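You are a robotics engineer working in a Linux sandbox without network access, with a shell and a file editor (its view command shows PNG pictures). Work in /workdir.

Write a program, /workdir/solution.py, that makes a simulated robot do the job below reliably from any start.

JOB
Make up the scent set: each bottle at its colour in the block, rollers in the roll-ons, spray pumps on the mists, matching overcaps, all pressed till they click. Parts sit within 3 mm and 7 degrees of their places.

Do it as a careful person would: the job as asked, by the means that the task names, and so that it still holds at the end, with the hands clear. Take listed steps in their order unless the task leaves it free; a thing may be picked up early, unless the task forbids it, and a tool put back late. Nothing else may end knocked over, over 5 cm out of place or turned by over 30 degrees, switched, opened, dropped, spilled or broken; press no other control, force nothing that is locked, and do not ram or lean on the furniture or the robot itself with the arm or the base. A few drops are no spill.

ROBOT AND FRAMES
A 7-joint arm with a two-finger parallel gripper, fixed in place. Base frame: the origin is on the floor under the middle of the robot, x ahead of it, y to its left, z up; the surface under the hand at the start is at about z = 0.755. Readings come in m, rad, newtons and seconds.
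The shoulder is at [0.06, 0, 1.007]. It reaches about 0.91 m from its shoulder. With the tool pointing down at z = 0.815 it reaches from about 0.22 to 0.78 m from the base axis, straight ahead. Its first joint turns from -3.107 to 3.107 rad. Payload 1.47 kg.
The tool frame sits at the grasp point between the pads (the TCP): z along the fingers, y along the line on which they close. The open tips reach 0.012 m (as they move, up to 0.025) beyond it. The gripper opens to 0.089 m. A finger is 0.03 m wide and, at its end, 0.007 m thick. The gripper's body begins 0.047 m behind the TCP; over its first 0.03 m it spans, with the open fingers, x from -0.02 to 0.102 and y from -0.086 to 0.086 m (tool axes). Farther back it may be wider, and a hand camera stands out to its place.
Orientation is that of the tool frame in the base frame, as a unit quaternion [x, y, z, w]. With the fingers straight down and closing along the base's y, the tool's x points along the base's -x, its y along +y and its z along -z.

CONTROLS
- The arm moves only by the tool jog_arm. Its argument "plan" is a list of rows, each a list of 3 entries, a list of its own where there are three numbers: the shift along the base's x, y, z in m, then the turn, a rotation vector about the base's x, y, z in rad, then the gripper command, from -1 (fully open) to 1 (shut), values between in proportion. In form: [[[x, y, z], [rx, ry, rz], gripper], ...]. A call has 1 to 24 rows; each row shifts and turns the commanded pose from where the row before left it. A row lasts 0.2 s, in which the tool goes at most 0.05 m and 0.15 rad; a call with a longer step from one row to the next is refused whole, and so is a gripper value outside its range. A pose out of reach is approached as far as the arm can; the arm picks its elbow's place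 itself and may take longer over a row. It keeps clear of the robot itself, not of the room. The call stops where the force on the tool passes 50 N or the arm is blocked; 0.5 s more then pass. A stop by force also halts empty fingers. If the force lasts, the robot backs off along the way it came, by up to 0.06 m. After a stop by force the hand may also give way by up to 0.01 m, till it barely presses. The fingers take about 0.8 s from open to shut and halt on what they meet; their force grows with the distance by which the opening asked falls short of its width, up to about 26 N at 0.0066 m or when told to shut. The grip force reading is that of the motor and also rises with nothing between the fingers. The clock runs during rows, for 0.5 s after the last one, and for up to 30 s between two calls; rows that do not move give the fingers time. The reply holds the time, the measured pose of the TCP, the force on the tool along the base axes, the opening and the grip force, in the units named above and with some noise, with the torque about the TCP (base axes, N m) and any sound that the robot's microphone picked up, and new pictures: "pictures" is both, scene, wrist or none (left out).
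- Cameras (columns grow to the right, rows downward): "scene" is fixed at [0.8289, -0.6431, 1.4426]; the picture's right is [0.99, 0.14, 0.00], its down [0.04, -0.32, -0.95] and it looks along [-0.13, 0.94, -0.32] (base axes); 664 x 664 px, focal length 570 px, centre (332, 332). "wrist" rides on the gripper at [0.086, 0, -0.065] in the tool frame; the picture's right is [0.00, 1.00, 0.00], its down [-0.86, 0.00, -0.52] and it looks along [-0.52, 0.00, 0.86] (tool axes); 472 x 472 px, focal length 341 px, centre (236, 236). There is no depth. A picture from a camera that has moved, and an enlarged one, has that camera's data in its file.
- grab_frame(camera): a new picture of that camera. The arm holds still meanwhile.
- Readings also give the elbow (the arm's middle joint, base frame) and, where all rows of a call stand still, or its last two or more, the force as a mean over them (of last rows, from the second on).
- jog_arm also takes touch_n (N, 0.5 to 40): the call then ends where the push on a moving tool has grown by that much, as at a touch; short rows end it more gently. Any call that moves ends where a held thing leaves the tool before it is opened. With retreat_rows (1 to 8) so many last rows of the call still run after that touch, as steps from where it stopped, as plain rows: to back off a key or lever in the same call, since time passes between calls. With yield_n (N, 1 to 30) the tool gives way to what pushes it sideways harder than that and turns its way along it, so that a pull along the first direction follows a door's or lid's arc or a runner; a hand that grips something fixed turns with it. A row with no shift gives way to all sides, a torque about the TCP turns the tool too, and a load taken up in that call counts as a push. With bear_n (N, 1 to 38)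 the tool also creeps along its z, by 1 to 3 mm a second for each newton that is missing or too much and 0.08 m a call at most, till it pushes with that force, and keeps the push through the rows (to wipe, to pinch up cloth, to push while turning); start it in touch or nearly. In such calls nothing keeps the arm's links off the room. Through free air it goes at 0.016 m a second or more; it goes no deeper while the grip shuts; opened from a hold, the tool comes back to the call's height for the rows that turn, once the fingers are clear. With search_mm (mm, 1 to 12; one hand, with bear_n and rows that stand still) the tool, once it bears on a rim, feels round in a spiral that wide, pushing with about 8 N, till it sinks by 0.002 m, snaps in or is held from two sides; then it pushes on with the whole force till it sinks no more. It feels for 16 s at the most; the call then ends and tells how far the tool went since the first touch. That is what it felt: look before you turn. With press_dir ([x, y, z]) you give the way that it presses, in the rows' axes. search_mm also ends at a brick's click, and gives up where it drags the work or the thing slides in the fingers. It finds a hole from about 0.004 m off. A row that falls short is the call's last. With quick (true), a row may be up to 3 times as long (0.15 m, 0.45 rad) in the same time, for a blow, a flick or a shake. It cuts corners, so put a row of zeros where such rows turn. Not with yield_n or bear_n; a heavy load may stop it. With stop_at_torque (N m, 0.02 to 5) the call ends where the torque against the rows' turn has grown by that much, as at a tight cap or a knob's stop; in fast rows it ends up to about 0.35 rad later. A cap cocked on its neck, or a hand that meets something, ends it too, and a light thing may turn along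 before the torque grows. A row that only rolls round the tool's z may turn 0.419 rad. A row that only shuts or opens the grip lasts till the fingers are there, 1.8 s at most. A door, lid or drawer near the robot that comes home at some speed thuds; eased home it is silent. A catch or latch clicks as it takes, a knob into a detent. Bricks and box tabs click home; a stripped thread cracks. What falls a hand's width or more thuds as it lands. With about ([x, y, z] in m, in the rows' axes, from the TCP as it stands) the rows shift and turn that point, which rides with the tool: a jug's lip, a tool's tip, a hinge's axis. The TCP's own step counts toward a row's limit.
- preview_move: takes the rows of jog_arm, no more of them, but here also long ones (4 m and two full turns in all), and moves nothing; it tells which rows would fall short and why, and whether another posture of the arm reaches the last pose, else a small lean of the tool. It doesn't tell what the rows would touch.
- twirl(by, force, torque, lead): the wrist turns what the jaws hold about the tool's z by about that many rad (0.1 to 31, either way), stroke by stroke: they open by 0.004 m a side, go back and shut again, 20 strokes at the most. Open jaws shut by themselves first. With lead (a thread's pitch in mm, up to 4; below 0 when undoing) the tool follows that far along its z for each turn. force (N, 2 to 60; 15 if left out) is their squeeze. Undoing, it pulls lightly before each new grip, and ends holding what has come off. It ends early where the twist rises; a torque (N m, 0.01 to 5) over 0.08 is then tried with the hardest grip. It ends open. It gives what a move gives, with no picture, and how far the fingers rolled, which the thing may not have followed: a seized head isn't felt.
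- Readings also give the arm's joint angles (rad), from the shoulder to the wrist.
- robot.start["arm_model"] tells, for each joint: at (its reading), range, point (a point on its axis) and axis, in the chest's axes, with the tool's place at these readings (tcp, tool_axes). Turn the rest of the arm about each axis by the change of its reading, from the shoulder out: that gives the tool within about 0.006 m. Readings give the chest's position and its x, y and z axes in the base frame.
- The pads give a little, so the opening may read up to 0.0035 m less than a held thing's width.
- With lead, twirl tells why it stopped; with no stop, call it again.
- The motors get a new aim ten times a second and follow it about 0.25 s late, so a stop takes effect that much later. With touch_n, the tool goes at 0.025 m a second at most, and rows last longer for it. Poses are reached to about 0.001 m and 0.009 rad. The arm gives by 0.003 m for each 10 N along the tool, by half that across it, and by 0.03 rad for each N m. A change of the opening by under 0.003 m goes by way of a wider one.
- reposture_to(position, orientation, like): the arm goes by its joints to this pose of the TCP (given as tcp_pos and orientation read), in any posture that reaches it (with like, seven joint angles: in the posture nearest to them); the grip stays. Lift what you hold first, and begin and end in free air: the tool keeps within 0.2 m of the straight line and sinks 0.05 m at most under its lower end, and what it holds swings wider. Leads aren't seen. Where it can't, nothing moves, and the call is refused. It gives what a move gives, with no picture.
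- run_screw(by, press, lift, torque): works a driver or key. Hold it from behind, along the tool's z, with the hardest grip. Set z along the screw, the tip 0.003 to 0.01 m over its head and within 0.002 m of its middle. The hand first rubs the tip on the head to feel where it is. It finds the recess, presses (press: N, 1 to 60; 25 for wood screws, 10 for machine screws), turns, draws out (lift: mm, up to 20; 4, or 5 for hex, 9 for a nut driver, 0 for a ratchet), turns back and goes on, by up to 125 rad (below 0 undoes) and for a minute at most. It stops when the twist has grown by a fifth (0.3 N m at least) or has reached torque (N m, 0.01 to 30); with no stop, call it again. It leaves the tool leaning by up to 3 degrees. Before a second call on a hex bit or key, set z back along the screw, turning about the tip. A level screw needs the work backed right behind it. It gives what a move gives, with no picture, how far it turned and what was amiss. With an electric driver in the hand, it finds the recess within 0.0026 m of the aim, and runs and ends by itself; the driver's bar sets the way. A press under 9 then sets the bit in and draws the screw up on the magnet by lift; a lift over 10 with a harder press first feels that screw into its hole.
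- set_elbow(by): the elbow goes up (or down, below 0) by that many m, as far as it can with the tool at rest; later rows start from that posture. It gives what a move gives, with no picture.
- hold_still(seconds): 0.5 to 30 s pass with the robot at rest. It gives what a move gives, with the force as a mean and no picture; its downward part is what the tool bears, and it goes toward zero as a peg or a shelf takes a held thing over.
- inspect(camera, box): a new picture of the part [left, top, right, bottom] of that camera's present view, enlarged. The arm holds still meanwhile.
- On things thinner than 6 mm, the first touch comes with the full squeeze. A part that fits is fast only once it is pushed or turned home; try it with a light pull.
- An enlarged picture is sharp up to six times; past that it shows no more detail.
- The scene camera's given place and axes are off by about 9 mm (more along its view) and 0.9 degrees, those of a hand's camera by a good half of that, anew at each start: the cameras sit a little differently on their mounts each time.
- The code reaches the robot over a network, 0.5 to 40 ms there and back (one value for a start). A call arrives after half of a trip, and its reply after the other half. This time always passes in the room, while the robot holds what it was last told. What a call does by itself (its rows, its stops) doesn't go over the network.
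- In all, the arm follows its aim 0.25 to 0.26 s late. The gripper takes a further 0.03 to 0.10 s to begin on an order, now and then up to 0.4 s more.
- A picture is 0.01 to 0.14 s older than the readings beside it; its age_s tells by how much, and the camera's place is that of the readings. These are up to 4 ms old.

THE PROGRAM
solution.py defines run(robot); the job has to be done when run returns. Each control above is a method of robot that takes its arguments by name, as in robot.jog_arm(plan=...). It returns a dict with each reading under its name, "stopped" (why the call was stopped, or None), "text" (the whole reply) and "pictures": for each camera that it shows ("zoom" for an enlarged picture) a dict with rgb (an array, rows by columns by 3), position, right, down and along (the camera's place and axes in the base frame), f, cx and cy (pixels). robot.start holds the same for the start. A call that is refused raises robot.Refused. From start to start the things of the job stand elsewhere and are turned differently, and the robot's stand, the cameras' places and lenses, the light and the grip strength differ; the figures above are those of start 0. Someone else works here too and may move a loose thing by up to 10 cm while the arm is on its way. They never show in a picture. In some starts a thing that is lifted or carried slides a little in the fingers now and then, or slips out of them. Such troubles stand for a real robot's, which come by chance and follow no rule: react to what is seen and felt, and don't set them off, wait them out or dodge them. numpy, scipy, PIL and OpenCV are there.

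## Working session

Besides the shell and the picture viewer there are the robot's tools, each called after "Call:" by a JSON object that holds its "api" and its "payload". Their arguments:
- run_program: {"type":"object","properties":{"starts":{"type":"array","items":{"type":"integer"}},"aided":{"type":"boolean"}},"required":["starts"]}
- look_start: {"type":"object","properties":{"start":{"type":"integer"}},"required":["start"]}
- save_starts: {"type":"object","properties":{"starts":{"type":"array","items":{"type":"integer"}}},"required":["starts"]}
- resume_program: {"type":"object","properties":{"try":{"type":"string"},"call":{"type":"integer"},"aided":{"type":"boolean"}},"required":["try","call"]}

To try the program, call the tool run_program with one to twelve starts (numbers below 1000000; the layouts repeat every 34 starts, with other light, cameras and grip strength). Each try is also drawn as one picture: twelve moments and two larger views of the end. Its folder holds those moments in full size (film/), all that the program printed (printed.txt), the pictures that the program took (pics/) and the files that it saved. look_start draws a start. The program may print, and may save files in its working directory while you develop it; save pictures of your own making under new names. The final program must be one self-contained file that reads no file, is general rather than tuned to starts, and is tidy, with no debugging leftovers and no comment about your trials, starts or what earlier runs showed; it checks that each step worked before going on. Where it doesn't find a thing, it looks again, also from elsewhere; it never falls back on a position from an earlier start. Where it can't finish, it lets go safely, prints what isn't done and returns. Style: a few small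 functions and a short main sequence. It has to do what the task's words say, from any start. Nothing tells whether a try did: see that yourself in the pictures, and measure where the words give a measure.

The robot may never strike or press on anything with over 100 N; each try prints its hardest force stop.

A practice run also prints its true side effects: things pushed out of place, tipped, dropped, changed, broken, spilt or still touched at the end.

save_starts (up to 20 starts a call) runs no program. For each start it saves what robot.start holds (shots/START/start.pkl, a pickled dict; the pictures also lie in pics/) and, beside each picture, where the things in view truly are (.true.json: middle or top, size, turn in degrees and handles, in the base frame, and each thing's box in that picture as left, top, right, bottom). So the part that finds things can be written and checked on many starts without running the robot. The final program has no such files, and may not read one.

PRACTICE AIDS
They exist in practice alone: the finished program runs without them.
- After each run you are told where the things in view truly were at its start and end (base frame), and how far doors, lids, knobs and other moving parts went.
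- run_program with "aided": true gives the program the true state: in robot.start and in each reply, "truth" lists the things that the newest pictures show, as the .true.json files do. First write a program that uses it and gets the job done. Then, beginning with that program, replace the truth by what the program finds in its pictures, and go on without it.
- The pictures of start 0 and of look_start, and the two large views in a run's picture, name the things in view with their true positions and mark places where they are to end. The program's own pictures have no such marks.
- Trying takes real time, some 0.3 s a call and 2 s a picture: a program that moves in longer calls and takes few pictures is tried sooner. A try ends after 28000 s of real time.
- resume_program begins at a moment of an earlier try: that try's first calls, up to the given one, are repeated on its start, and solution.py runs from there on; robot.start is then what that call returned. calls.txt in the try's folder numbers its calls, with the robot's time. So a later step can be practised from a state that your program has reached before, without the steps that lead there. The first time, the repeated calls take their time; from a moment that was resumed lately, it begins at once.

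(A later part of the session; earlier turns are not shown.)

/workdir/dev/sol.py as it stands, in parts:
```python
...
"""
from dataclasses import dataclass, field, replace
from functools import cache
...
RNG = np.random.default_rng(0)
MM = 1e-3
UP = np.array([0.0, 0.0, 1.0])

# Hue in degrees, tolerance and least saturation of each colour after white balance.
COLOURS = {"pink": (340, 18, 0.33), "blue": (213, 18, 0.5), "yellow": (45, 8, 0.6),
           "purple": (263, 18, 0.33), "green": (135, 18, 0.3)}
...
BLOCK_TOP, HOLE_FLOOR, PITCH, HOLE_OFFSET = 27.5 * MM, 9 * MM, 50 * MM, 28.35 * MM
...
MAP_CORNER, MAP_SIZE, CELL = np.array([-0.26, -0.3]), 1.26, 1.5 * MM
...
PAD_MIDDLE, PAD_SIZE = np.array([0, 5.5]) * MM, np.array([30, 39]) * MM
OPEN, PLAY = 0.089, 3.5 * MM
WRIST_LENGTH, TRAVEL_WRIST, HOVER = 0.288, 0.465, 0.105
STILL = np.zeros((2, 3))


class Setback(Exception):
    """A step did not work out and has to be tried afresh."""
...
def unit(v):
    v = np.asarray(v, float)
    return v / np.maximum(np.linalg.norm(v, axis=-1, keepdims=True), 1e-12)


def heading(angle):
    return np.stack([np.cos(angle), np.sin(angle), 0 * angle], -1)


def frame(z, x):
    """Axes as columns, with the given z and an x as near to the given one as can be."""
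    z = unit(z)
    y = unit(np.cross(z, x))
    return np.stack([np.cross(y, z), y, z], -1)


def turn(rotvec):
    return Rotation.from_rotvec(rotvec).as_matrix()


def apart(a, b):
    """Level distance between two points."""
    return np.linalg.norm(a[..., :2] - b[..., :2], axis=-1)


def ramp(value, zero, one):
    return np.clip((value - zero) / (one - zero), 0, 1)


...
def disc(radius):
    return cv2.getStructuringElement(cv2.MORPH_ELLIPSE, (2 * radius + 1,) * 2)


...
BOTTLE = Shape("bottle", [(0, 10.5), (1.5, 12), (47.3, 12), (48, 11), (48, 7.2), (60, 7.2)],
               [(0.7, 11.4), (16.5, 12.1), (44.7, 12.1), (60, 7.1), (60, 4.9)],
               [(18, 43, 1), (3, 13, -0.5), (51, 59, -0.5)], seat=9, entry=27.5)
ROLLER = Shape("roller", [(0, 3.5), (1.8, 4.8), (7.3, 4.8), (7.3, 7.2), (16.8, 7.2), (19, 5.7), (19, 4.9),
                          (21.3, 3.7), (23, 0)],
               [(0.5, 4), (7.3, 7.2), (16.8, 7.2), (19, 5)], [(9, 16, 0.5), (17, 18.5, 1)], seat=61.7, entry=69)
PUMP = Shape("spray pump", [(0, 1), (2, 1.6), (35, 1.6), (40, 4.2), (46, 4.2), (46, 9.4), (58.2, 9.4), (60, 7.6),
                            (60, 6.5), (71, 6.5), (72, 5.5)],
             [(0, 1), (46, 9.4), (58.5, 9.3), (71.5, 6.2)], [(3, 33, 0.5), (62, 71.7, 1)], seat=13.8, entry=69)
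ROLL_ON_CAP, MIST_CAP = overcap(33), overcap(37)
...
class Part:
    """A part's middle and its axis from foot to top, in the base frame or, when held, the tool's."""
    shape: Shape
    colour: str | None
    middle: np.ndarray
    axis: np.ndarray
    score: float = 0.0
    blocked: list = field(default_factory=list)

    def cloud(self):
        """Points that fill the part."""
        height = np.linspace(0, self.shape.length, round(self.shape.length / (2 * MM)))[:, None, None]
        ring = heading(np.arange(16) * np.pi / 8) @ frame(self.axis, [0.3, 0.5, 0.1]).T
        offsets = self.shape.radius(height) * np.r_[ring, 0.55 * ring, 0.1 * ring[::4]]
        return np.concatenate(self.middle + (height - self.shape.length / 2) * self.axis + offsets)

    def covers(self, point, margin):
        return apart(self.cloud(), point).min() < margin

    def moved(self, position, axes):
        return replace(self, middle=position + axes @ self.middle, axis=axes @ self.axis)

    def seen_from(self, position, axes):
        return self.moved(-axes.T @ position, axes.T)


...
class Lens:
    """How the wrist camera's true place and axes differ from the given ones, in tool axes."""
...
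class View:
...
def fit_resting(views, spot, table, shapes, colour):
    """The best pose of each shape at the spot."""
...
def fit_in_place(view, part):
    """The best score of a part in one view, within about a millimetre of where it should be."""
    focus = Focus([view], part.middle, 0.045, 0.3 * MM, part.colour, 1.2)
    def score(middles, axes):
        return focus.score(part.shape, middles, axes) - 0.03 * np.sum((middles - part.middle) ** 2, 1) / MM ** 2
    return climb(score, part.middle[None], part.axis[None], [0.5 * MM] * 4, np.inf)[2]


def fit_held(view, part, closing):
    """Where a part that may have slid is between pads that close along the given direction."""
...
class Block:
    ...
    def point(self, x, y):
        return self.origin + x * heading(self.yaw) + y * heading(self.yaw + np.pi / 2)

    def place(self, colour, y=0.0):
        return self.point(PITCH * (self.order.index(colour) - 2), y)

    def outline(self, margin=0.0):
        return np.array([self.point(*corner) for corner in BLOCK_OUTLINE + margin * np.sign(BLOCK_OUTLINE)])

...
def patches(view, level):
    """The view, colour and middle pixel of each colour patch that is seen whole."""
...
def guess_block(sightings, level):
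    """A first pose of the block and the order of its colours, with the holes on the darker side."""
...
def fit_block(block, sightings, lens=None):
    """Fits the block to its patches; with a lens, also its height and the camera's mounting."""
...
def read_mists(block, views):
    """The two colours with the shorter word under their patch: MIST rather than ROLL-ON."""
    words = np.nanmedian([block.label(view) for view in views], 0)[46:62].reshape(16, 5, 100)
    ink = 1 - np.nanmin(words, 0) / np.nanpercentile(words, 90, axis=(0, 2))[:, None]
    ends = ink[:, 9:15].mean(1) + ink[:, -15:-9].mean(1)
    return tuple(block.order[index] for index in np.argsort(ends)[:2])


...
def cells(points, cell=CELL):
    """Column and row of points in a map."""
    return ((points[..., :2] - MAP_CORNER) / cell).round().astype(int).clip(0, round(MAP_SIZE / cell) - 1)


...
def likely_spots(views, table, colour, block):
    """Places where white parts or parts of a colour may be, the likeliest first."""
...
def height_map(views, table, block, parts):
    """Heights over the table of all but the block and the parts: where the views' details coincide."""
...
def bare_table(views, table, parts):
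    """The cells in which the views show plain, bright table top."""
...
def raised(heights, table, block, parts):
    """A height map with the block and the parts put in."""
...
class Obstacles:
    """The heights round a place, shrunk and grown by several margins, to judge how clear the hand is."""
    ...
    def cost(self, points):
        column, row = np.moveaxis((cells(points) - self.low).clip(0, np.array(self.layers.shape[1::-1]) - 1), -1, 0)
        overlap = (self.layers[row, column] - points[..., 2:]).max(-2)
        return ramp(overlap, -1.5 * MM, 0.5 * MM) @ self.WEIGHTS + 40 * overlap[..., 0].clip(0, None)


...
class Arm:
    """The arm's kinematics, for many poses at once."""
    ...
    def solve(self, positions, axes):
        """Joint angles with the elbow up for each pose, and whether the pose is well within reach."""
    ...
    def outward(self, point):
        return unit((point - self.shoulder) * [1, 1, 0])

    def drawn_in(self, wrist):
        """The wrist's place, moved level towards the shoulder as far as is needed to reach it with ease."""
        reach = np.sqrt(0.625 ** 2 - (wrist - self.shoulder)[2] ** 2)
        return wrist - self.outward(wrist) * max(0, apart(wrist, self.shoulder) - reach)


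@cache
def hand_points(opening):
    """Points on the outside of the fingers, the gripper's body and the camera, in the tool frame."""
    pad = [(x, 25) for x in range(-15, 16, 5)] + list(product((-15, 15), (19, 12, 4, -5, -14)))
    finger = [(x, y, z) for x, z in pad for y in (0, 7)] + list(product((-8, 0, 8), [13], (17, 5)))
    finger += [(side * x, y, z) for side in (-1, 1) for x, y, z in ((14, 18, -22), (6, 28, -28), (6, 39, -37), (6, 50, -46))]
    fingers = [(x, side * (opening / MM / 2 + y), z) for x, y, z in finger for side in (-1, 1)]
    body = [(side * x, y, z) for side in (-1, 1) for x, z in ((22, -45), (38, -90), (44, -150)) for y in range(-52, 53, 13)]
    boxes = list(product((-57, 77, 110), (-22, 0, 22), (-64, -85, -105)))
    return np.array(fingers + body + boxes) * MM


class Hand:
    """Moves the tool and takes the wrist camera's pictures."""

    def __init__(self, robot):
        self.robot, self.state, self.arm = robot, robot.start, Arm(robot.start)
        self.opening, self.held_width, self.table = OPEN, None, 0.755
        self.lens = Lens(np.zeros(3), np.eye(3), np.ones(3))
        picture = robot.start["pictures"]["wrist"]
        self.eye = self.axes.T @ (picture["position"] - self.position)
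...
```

View /tmp/m.png

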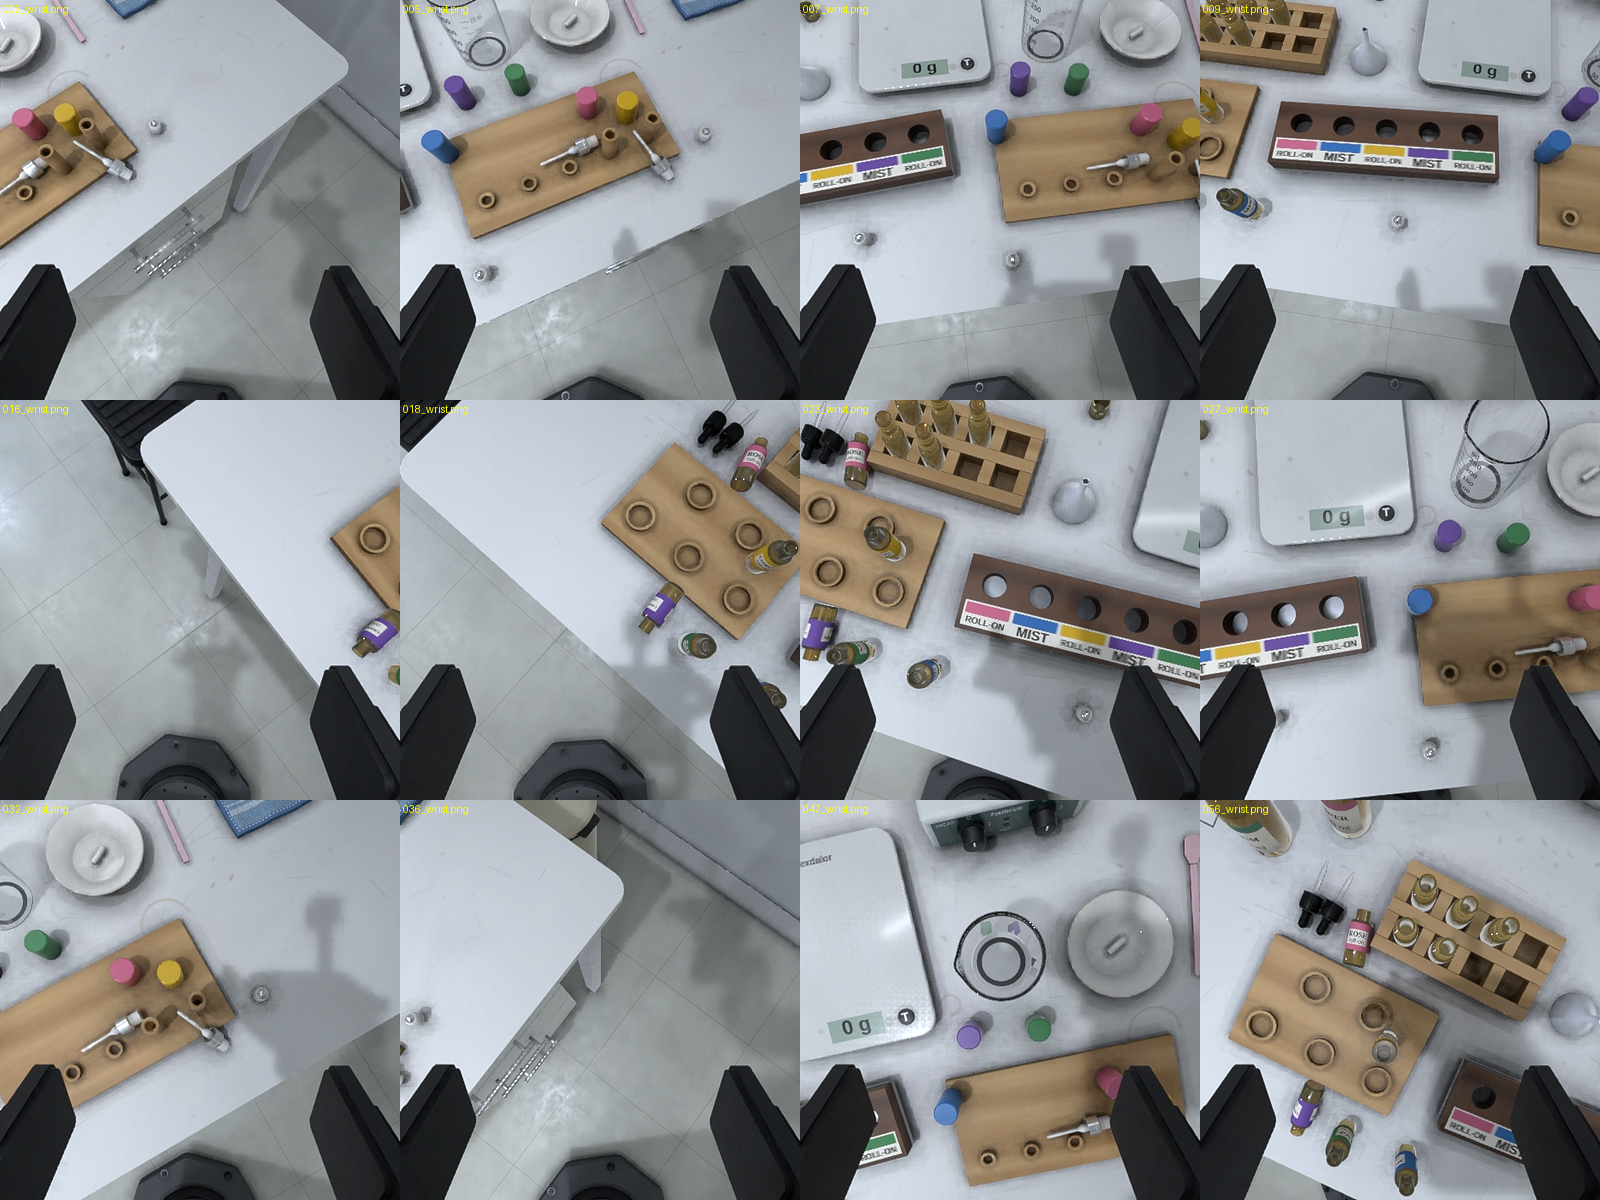

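```bash
cd /workdir/dev; cp sol.py sol_v0.py; python - <<'EOF'
src=open('sol.py').read()
head=src[:src.index('class Hand:')]
head=head.replace('''WRIST_LENGTH, TRAVEL_WRIST, HOVER = 0.288, 0.465, 0.105
STILL = np.zeros((2, 3))
''','''TRAVEL, HOVER = 0.155, 0.105
STILL, SPINS = np.zeros((2, 3)), np.radians(np.arange(0, 360, 15))

# Rings of the survey: distance from the shoulder, first and last bearing in degrees, pictures, pitch.
RINGS = (0.36, 0, 95, 6, 0.0), (0.5, 98, -6, 9, 0.0), (0.64, -8, 100, 10, 0.0), (0.78, 100, -8, 10, -0.09)
LEAST_SCORE, ATTEMPTS = 0.55, 8
''')
head=head.replace("UP = np.array([0.0, 0.0, 1.0])\n","X, Y, UP = np.eye(3)\n")
head=head.replace("from dataclasses import dataclass, field, replace","from dataclasses import dataclass, replace")
head=head.replace("    blocked: list = field(default_factory=list)\n","")
i=head.index("    def drawn_in(self, wrist):"); j=head.index("@cache\ndef hand_points")
head=head[:i].rstrip()+"\n\n\n"+head[j:]
head=head.replace('''        return unit((point - self.shoulder) * [1, 1, 0])
''','''        return unit((point - self.shoulder) * [1, 1, 0])
''')
tail='''def lifted(position, axes, level, held=None):
    """The position, raised till the hand and what it holds are wholly over a level."""
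    points = hand_points(OPEN) if held is None else np.r_[hand_points(OPEN), held.cloud()]
    lift = level - position[..., 2] - (axes[..., 2, :] @ points.T).min(-1)
    return position + np.multiply.outer(np.maximum(lift, 0), UP)


class Hand:
    """Moves the tool and takes the wrist camera's pictures."""

    def __init__(self, robot):
        self.robot, self.state, self.arm = robot, robot.start, Arm(robot.start)
        self.opening, self.held, self.held_width, self.clicked = OPEN, None, 0.0, False
        self.table, self.lens = 0.755, Lens(np.zeros(3), np.eye(3), np.ones(3))
        picture = robot.start["pictures"]["wrist"]
        self.eye = self.axes.T @ (picture["position"] - self.position)
        self.camera = {**picture, "axes": self.axes.T @ frame(picture["along"], picture["right"])}

    @property
    def position(self):
        return np.array(self.state["tcp_pos"])

    @property
    def axes(self):
        return Rotation.from_quat(self.state["orientation"]).as_matrix()

    def call(self, control, **arguments):
        try:
            self.state = control(**arguments)
        except self.robot.Refused as refusal:
            raise Setback(f"a move was refused: {refusal}")
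        self.clicked |= "snap" in str(self.state.get("heard"))
        if self.held and self.state["gripper_width"] < max(self.held_width - 4 * MM, 0.6 * MM):
            self.held = None
            raise Setback("the part slipped out of the fingers")
        return self.state

    def jog(self, rows, **options):
        plan = [[list(map(float, shift)), list(map(float, rotvec)), 1 - 2 * self.opening / OPEN] for shift, rotvec in rows]
        return self.call(self.robot.jog_arm, plan=plan, **options)

    def move(self, position, axes=None, step=0.025, **options):
        """Goes in a straight line and returns how far the tool stays from the goal."""
        shift = position - self.position
        rotvec = np.zeros(3) if axes is None else Rotation.from_matrix(axes @ self.axes.T).as_rotvec()
        count = int(max(np.linalg.norm(shift) / step, np.linalg.norm(rotvec) / 0.12)) + 1
        self.jog([(shift / count, rotvec / count)] * count, **options)
        return np.linalg.norm(position - self.position)

    def feel(self, position, axes=None):
        """Moves slowly and stops at a touch."""
        return self.move(position, axes, touch_n=3)

    def grip(self, opening):
        self.opening, self.held = min(opening, OPEN), None
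        return self.jog([STILL])["gripper_width"]

    def press(self, force):
        """Pushes straight down, feeling for the opening if the held part bears on a rim."""
        return self.jog([STILL] * 5, bear_n=force, search_mm=4, press_dir=[0, 0, -1])

    def aloft(self, position, axes):
        """The nearest position in reach that is high enough to travel at, and the joint angles for it."""
        position = lifted(position, axes, self.table + TRAVEL, self.held)
        positions = position - np.outer(np.linspace(0, 0.24, 13), self.arm.outward(position))
        joints, within = self.arm.solve(positions, np.tile(axes, (len(positions), 1, 1)))
        return positions[within.argmax()], joints[within.argmax()]

    def rise(self):
        """Goes straight up clear of everything near, then on to the height for travel."""
        if lifted(self.position, self.axes, self.table + TRAVEL - 0.01, self.held)[2] > self.position[2]:
            hover, aloft = self.hover(self.position, self.axes), self.aloft(self.position, self.axes)[0]
            if apart(hover, aloft) > MM:
                self.move(hover)
            self.move(aloft)

    def hover(self, position, axes):
        return lifted(position + 0.01 * UP, axes, self.table + HOVER, self.held)

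    def travel(self, position, axes):
        self.rise()
        position, joints = self.aloft(position, axes)
        self.call(self.robot.reposture_to, position=position.tolist(), like=joints.tolist(),
                  orientation=Rotation.from_matrix(axes).as_quat().tolist())
        if np.linalg.norm(self.position - position) > 0.01:
            raise Setback("the arm was stopped on its way")

    def go_over(self, position, axes):
        self.travel(position, axes)
        self.move(self.hover(position, axes), axes, step=0.015)

    def station(self, eye, bearing, pitch=0.0):
        """Takes a picture from a place, looking down and pitched towards the bearing."""
        along = bearing * np.sin(pitch) - UP * np.cos(pitch)
        axes = frame(along, np.cross(bearing, UP)) @ self.camera["axes"].T
        self.travel(eye - axes @ self.eye, axes)
        return View(self.robot.grab_frame(camera="wrist")["pictures"]["wrist"], self.axes, self.lens)

    def close_up(self, spot, half):
        """An enlarged picture of a spot, or of the part of the view that is nearest to it."""
        ray = self.camera["axes"].T @ (self.axes.T @ (spot - self.position) - self.eye)
        size, scale = len(self.camera["rgb"]), self.camera["f"] / max(ray[2], 0.03)
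        reach = min(scale * half, size / 2)
        pixel = (scale * ray[:2] + size / 2).clip(reach, size - reach)
        reply = self.robot.inspect(camera="wrist", box=np.r_[pixel - reach, pixel + reach].tolist())
        return View(reply["pictures"]["zoom"], self.axes, self.lens)

    def look_round(self, spot):
        """Close-ups of a spot from three sides, with the tool leaning as little as the reach allows."""
        leans, outward = np.linspace(0, 0.75, 6)[:, None], self.arm.outward(spot)
        for roll in np.array([1.6, 0, -1.6]) * np.copysign(1, self.state["joint angles"][6]):
            axes = frame(outward * np.sin(leans) - UP * np.cos(leans), outward) @ turn(roll * UP)
            positions = spot + 0.035 * axes[:, :, 0] - axes[:, :, 2] * (self.table + 0.18 - spot[2]) / np.cos(leans)
            within = self.arm.solve(positions, axes)[1]
            choice = within.argmax() if within.any() else -1
            self.travel(positions[choice], axes[choice])
            yield self.close_up(spot, 0.07)

    def held_now(self):
        """Measures anew how the held part sits in the fingers, and returns it in the base frame."""
        part = self.held.moved(self.position, self.axes)
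        if abs(self.held.axis[1]) < 0.5:
            part = fit_held(self.close_up(part.middle, 0.05), part, self.axes[:, 1])
            self.held = part.seen_from(self.position, self.axes)
        return part


# ---------------------------------------------------------------- what is on the bench

class Bench:
    """The block, the loose parts, the parts already in place and the heights of all else."""

    def __init__(self, hand):
        self.hand, self.block, self.loose, self.done, self.mishaps = hand, None, [], [], []
        self.jobs, self.heights, self.room, self.stale = [], None, None, True

    def seat(self, shape, colour):
        """A part as it is to end."""
        middle = self.block.place(colour, HOLE_OFFSET) + (shape.seat + shape.length / 2 - BLOCK_TOP) * UP
        return Part(shape, None if shape in (ROLLER, PUMP) else colour, middle, UP)

    def parts(self):
        return self.loose + [self.seat(*job) for job in self.done]

    def missing(self, colour):
        """The shapes of which more parts of a colour are needed than are known."""
        needed = [job[0] for job in self.jobs if job not in self.done and self.seat(*job).colour == colour]
        known = [part.shape for part in self.loose if part.colour == colour]
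        return [shape for shape in dict.fromkeys(needed) if needed.count(shape) > known.count(shape)]

    def obstacles(self, place, without=()):
        parts = [part for part in self.parts() if all(apart(part.middle, other) > MM for other in without)]
        return Obstacles(raised(self.heights, self.hand.table, self.block, parts), self.hand.table, place)

    def sweep(self):
        """Pictures of the whole bench, from slightly different places each time."""
        hand, views, offset = self.hand, [], RNG.uniform(-4, 4)
        hand.rise()
        hand.grip(OPEN)
        for radius, first, last, count, pitch in RINGS:
            for bearing in heading(np.radians(np.linspace(first, last, count) + offset)):
                eye = np.append((hand.arm.shoulder + radius * bearing)[:2], hand.table + 0.33)
                views.append(hand.station(eye, bearing, pitch))
        return views

    def calibrate(self, views):
        """Finds the white balance, the block, the camera's mounting and from the label the jobs to do."""
        hand, level = self.hand, self.hand.table + BLOCK_TOP
        pixels = np.concatenate([view.rgb[::8, ::8].reshape(-1, 3) for view in views])
        order = np.argsort(pixels.mean(1))
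        hand.lens.white = pixels[order[int(0.7 * len(order)):int(0.95 * len(order))]].mean(0)
        dark = np.median([view.rgb[..., 1] for view in views], 0) < 0.35 * hand.lens.white[1]
        hand.lens.fingers = cv2.dilate(dark.astype(np.uint8), disc(6)) > 0
        block = guess_block([patch for view in views for patch in patches(view, level)], level)
        for angle in (1.9, -1.9):
            bearing = turn(angle * UP) @ hand.arm.outward(block.origin)
            views = views + [hand.station(block.origin + 0.13 * bearing + 0.27 * UP, bearing, -0.45)]
        sightings = [patch for view in views for patch in patches(view, level)]
        if fit_block(block, sightings, hand.lens) > 0.6:
            raise Setback("the pictures of the block do not agree")
        mists = read_mists(block, {view for view, _, _ in sightings})
        hand.table, self.block = block.origin[2] - BLOCK_TOP, block
        self.jobs = [(BOTTLE, colour) for colour in block.order]
        self.jobs += [(ROLLER, colour) for colour in block.order if colour not in mists]
        self.jobs += [(PUMP, colour) for colour in mists]
        self.jobs += [(MIST_CAP if colour in mists else ROLL_ON_CAP, colour) for colour in block.order]

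    def locate_block(self):
        """Finds the block anew from its patches, from higher up if it has been moved."""
        block = self.block
        for height in (0.27, 0.42, 0.27):
            across = heading(block.yaw + np.pi / 2)
            side = np.copysign(1, across @ self.hand.arm.outward(block.origin))
            view = self.hand.station(block.point(0, -0.045) + height * UP, side * across, 0.16 * side - 0.28)
            sightings, fitted = list(patches(view, block.origin[2])), replace(block, origin=block.origin.copy())
            if len(sightings) >= 3 and fit_block(fitted, sightings) < 1.2:
                moved, self.block = apart(fitted.origin, block.origin) > 0.015, fitted
                if not moved and height < 0.3:
                    return
                block = fitted
        self.stale = True
        raise Setback("the block is not where it was")

    def inspect(self, spot, shapes, colour):
        """Looks closely at a spot, and notes and returns the part there if it is one of these shapes."""
        views = list(self.hand.look_round(spot))
        part = max(fit_resting(views, spot, self.hand.table, shapes, colour), key=lambda part: part.score)
        known = any(np.linalg.norm(part.middle - other.middle) < 0.012 for other in self.parts())
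        if part.score > LEAST_SCORE and not known:
            self.loose.append(part)
            return part

    def survey(self):
        """Looks over the whole bench, measures the parts that are still needed and maps the rest."""
        views = self.sweep()
        if self.block:
            self.locate_block()
        else:
            self.calibrate(views)
        table = self.hand.table
        for colour in [*COLOURS, None]:
            spots = likely_spots(views, table, colour, self.block)
            spots = [spot for spot in spots if apart(spot, self.hand.arm.shoulder) < 0.88][:6 if colour else 30]
            self.loose = [part for part in self.loose
                          if part.colour != colour or any(part.covers(spot, 0.01) for spot in spots)]
            for spot in spots:
                shapes = self.missing(colour)
                if shapes and not any(part.covers(spot, 0.006) for part in self.parts()):
                    self.inspect(spot, shapes, colour)
        self.heights = height_map(views, table, self.block, self.parts())
        if self.room is None:
            self.room = cv2.convexHull(cells(np.array([*self.block.outline(0.04), *(part.middle for part in self.loose)])))
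        self.bare, self.stale = bare_table(views, table, self.parts()), False

    def free_spot(self):
        """A place on the bare table with room all round, at an easy distance from the shoulder."""
        free = (raised(self.heights, self.hand.table, self.block, self.parts()) < 2 * MM) & self.bare
        room = cv2.distanceTransform(free.astype(np.uint8), cv2.DIST_L2, 5) * CELL
        rows, columns = np.nonzero(cv2.fillConvexPoly(np.zeros(free.shape, np.uint8), self.room, 1))
        spots = np.c_[MAP_CORNER + CELL * np.c_[columns, rows], np.full(len(rows), self.hand.table)]
        merit = np.minimum(room[rows, columns], 0.07) - 0.1 * abs(apart(spots, self.hand.arm.shoulder) - 0.48)
        return spots[merit.argmax()]


# ---------------------------------------------------------------- choosing grasps

def side_grips(shape, angle):
    """Grips across a shape whose axis leans by an angle in the plane of the pads.

    Each is a row of the part's middle and axis in the tool frame, its width, the length of the
    line on which the pads touch it, and whether they stay clear of its host when it is seated.
    """
    x, z = np.meshgrid(*[np.arange(-64, 65) * MM] * 2)
    axis = np.array([np.sin(angle), 0, -np.cos(angle)])
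    height, across = shape.length / 2 + x * axis[0] + z * axis[2], z * axis[0] - x * axis[2]
    def thickest(radius, margin):
        kernel = np.ones((PAD_SIZE[::-1] / MM).round().astype(int) // 2 * 2 + 1 + 2 * margin, np.uint8)
        return cv2.dilate(np.sqrt(np.maximum(radius ** 2 - across ** 2, 0)), kernel)
    over_table = height + shape.seat
    host = np.where(over_table < BLOCK_TOP + 3 * MM, 1, BOTTLE.radius(over_table - HOLE_FLOOR) * (shape is not BOTTLE))
    width, host_width = thickest(shape.radius(height), 1), thickest(host, 1)
    middles = np.dstack([PAD_MIDDLE[0] - x, 0 * x, PAD_MIDDLE[1] - z])
    usable = middles[..., 2] - shape.depth(frame(UP, X) @ axis) > -12 * MM
    usable[1::2, ::2] = usable[::2, 1::2] = False
    for low, high, radius in zip(shape.heights, shape.heights[1:], shape.radii):
        if high - low > 5 * MM and abs(shape.radius(high - MM) - radius) < 0.1 * MM:
            line = ramp(abs(across), MM, 0) * ((low < height) & (height < high))
            touch = [cv2.boxFilter(line, -1, size, normalize=False) * MM for size in ((29, 39), (25, 33), (17, 27))]
            fits = usable & (width < radius + 0.2 * MM) & (touch[0] > 4 * MM)
            seatable = (host_width < radius - 0.5 * MM) & (radius == shape.radii.max()) & (abs(angle) < 1.06)
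            yield from np.c_[middles[fits], np.tile([*axis, 2 * radius], (fits.sum(), 1)),
                             np.mean(touch, 0)[fits], seatable[fits]]


@cache
def grips(shape):
    """All grips of a shape, as side_grips gives them; short parts can also be held by their ends."""
    rows = [row for angle in np.radians(np.arange(-150, 151, 7.5)) for row in side_grips(shape, angle)]
    if shape.length < 40 * MM:
        rows += [(x * MM, 0, z * MM, 0, 1, 0, shape.length, 4 * MM, 0) for x, z in product(range(-12, 13, 3), range(14, 23))]
    return np.array(rows)


def lean_cost(axes):
    return 0.7 * (np.arccos(np.clip(-axes[..., 2, 2], -1, 1)) / 1.05) ** 2


def way_in(axes):
    """The direction nearest to straight up in which the pads slide past a part."""
    return unit(UP - axes[..., 2:, 1] * axes[..., 1])


def clash(obstacles, positions, axes, openings):
    """The cost of the hand's nearness to obstacles at each pose."""
    points = hand_points(0) + np.multiply.outer(openings, hand_points(1) - hand_points(0))
    return obstacles.cost(positions[:, None] + points @ axes.swapaxes(1, 2))


def reach_cost(hand, positions, axes, held=None):
    """Endless where a pose or the hover over it is out of reach, else slight for a rolled wrist."""
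    hovers = lifted(positions, axes, hand.table + HOVER, held)
    joints, within = hand.arm.solve(np.r_[positions, hovers], np.r_[axes, axes])
    return np.where(within.reshape(2, -1).all(0), 0.03 * abs(joints[:len(axes), 6]), np.inf)


def set_down_pose(hand, held, width, middle, upright, obstacles):
    """The cheapest cost, position and axes that bring a held part to a place, standing or lying."""
    base = frame(UP, X) @ frame(held.axis, Y).T if upright else frame(X, UP) @ frame(held.axis, -UP).T
    axes = turn(np.outer(SPINS, UP)) @ base
    positions = middle - axes @ held.middle
    costs = reach_cost(hand, positions, axes, held) + clash(obstacles, positions, axes, width + 2 * PLAY)
    costs += 0.2 * (axes @ held.axis) @ hand.arm.outward(middle)
    return costs.min(), positions[costs.argmin()], axes[costs.argmin()]


def choose_grasp(bench, part, seat, detour):
    """The pose and width for picking a part up, and whether it can go straight to its seat from there.

    detour is the cost of laying the part down and gripping it anew.
    """
    hand, table = bench.hand, grips(part.shape)
    held_axes, kinds = np.unique(table[:, 3:6], axis=0, return_inverse=True)
    turns = frame(part.axis, np.cross(part.axis, UP + 1e-3 * X)) @ turn(np.outer(SPINS, UP))
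    axes = turns @ frame(held_axes, Y + 1e-6 * X).swapaxes(1, 2)[:, None]
    turn_costs = np.where(axes[..., 2, 2] < -0.49, lean_cost(axes), np.inf)
    easy = np.isfinite(turn_costs)
    turn_costs[easy] += reach_cost(hand, part.middle - 0.015 * axes[easy][:, :, 2], axes[easy])
    for position, tried in bench.mishaps:
        likeness = abs(np.einsum("abij,ij->abj", axes, tried)).min(-1)
        turn_costs += 1.5 * ramp(likeness, 0.8, 1) * part.covers(position, 0.02)
    slant = np.arccos(-table[:, 5])
    grip_costs = 1.5 * ramp(table[:, 7], 13 * MM, 2 * MM) + 5 * np.linalg.norm(table[:, :3] - 0.01 * UP, axis=1)
    grip_costs += np.where(table[:, 8], 0.7 * (slant / 1.05) ** 2, detour + 0.7 * np.sin(2 * slant) ** 2)
    costs = (grip_costs[:, None] + turn_costs[kinds]).ravel()
    order, obstacles, found = np.argsort(costs)[:np.isfinite(costs).sum()], bench.obstacles(part.middle, [part.middle]), {}
    for batch in np.array_split(order, len(order) // 2000 + 1):
        if len(batch) == 0 or costs[batch[0]] > min(found.values(), default=[np.inf])[0] + 0.2:
            break
        rows, spins = np.divmod(batch, len(SPINS))
        poses = axes[kinds[rows], spins]
        positions = part.middle - np.einsum("nij,nj->ni", poses, table[rows, :3])
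        clear = (positions[:, 2:] + poses[:, 2] @ TIPS.T).min(1) > hand.table + MM
        totals = costs[batch][clear] + clash(obstacles, positions[clear], poses[clear], table[rows[clear], 6] + 2 * PLAY)
        for total, row, spin in zip(totals, rows[clear], spins[clear]):
            key = kinds[row], spin, table[row, 8]
            found[key] = min(found.get(key, (np.inf,)), (total, row, spin))
    at_seat, best = bench.obstacles(seat.middle, [part.middle, seat.middle]), (np.inf,)
    for total, row, spin in sorted(found.values())[:40]:
        if total > best[0]:
            break
        pose, held, width = axes[kinds[row], spin], replace(part, middle=table[row, :3], axis=table[row, 3:6]), table[row, 6]
        position = part.middle - pose @ held.middle
        total += reach_cost(hand, position[None], pose[None], held)[0]
        total += 0.5 * clash(obstacles, (position + 0.02 * way_in(pose))[None], pose[None], width + 2 * PLAY)[0]
        if table[row, 8]:
            total += set_down_pose(hand, held, width, seat.middle, True, at_seat)[0]
        best = min(best, (total, position, pose, width, bool(table[row, 8])), key=lambda choice: choice[0])
    if not np.isfinite(best[0]):
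        raise Setback("no grasp is in reach")
    return best


TIPS = np.array([[-15, 0, 25], [15, 0, 25]]) * MM


# ---------------------------------------------------------------- the job

def pick(bench, part, position, axes, width):
    hand = bench.hand
    hand.go_over(position + 0.025 * way_in(axes), axes)
    if fit_in_place(hand.close_up(part.middle, 0.05), part) < 0.7 * part.score:
        bench.loose.remove(part)
        again = bench.inspect(part.middle, [part.shape], part.colour)
        if not again or np.linalg.norm(again.middle - part.middle) > 1.5 * MM:
            bench.stale = not again or np.linalg.norm(again.middle - part.middle) > 0.01
            raise Setback("the part is not where it was")
        bench.loose[-1] = part
        hand.go_over(position + 0.025 * way_in(axes), axes)
    hand.grip(width + 2 * PLAY)
    bench.loose.remove(part)
    blocked = hand.feel(position + 0.025 * way_in(axes), axes) > 3 * MM or hand.feel(position, axes) > 3 * MM
    if not blocked:
        held, hand.held_width = part.seen_from(hand.position, hand.axes), hand.grip(0)
        if abs(hand.held_width - width + 0.5 * MM) < 2 * MM:
            hand.held = replace(held, middle=held.middle * [1, 0, 1], axis=unit(held.axis * (abs(held.axis[1]) > 0.5 or [1, 0, 1])))
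            hand.move(hand.position + 0.025 * way_in(axes), step=0.008)
            return
        hand.grip(max(width, hand.held_width) + 2 * PLAY)
    bench.mishaps.append((part.middle, axes))
    hand.move(hand.position + 0.025 * way_in(axes), step=0.008)
    hand.rise()
    hand.grip(OPEN)
    bench.stale = not bench.inspect(part.middle, [part.shape], part.colour)
    raise Setback("the fingers met something on the way" if blocked else "the fingers did not close on the part")


def let_go(hand):
    hand.grip(hand.held_width + 2 * PLAY)
    hand.move(hand.position + 0.025 * way_in(hand.axes), step=0.008)
    hand.rise()
    hand.grip(OPEN)


def lay_down(bench):
    """Puts the held part on a free spot of the table and measures it there."""
    hand = bench.hand
    hand.rise()
    hand.held_now()
    held = hand.held
    upright = held.axis[2] < -0.8 and held.shape is not PUMP
    for _ in range(3):
        spot = bench.free_spot()
        middle = spot + held.shape.depth(UP if upright else X) * UP
        _, position, axes = set_down_pose(hand, held, hand.held_width, middle, upright, bench.obstacles(spot))
        hand.go_over(position, axes)
        if hand.feel(position - 0.012 * UP) > 4 * MM:
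            let_go(hand)
            bench.stale = not bench.inspect(middle, [held.shape], held.colour)
            return
        bench.bare &= cv2.circle(np.ones_like(bench.bare, np.uint8), cells(spot), 20, 0, -1) > 0
    raise Setback("no place to lay the part down was found")


def insert(bench, colour):
    """Brings the held part to its seat, presses it home and lets go. Tells whether it got there."""
    hand, shape = bench.hand, bench.hand.held.shape
    bench.locate_block()
    seat = bench.seat(shape, colour)
    _, position, axes = set_down_pose(hand, hand.held, hand.held_width, seat.middle, True,
                                      bench.obstacles(seat.middle, [seat.middle]))
    hand.go_over(position, axes)
    axes = Rotation.align_vectors(UP, hand.held_now().axis)[0].as_matrix() @ hand.axes
    position, depth = seat.middle - axes @ hand.held.middle, shape.entry - shape.seat
    hand.clicked = False
    hand.feel(position + (depth + 4 * MM) * UP, axes)
    hand.feel(position - 3 * MM * UP, axes)
    if hand.position[2] - position[2] < depth + 3 * MM and not hand.clicked:
        hand.press(8 if shape is BOTTLE else 18)
    home = abs(hand.position[2] - position[2]) < 4 * MM and (hand.clicked or shape is BOTTLE)
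    if home:
        let_go(hand)
    return home


def do_next(bench, jobs):
    """Does one of the jobs, with the highest of the parts that would do."""
    hand = bench.hand
    pairs = [(part, job) for part in bench.loose for job in jobs if part.shape is job[0] and part.colour in (None, job[1])]
    if not pairs:
        bench.stale = True
        raise Setback(f"no {jobs[0][0].name} was found")
    part, job = max(pairs, key=lambda pair: pair[0].middle[2])
    _, position, axes, width, direct = choose_grasp(bench, part, bench.seat(*job), 2.2)
    pick(bench, part, position, axes, width)
    if direct and any(insert(bench, job[1]) for _ in range(3)):
        bench.done.append(job)
    else:
        lay_down(bench)


def run(robot):
    hand = Hand(robot)
    bench = Bench(hand)
    setbacks = 0
    while setbacks < 12:
        try:
            if hand.held:
                lay_down(bench)
            if bench.stale:
                bench.survey()
            left = [job for job in bench.jobs if job not in bench.done]
            if not left:
                break
            do_next(bench, [job for job in left if job[0].name == left[0][0].name])
        except Setback as setback:
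            print(setback)
            setbacks += 1
    hand.rise()
'''
open('sol.py','w').write(head+tail)
EOF
python - <<'EOF'
import sys,time; sys.path.insert(0,'/workdir/dev')
from sol import *
for s in (BOTTLE,ROLLER,PUMP,ROLL_ON_CAP):
    t=time.time(); g=grips(s); print(s.name,len(g),int(g[:,8].sum()),time.time()-t, np.unique(g[:,6]))
EOF
```

```text
bottle 22599 3840 0.27952098846435547 [0.0144 0.024 ]
roller 17220 815 0.22596025466918945 [0.0144 0.023 ]
spray pump 23366 1709 0.3273482322692871 [0.0032 0.0084 0.013  0.0188]
overcap 21585 7012 0.19963598251342773 [0.0248 0.033 ]
```

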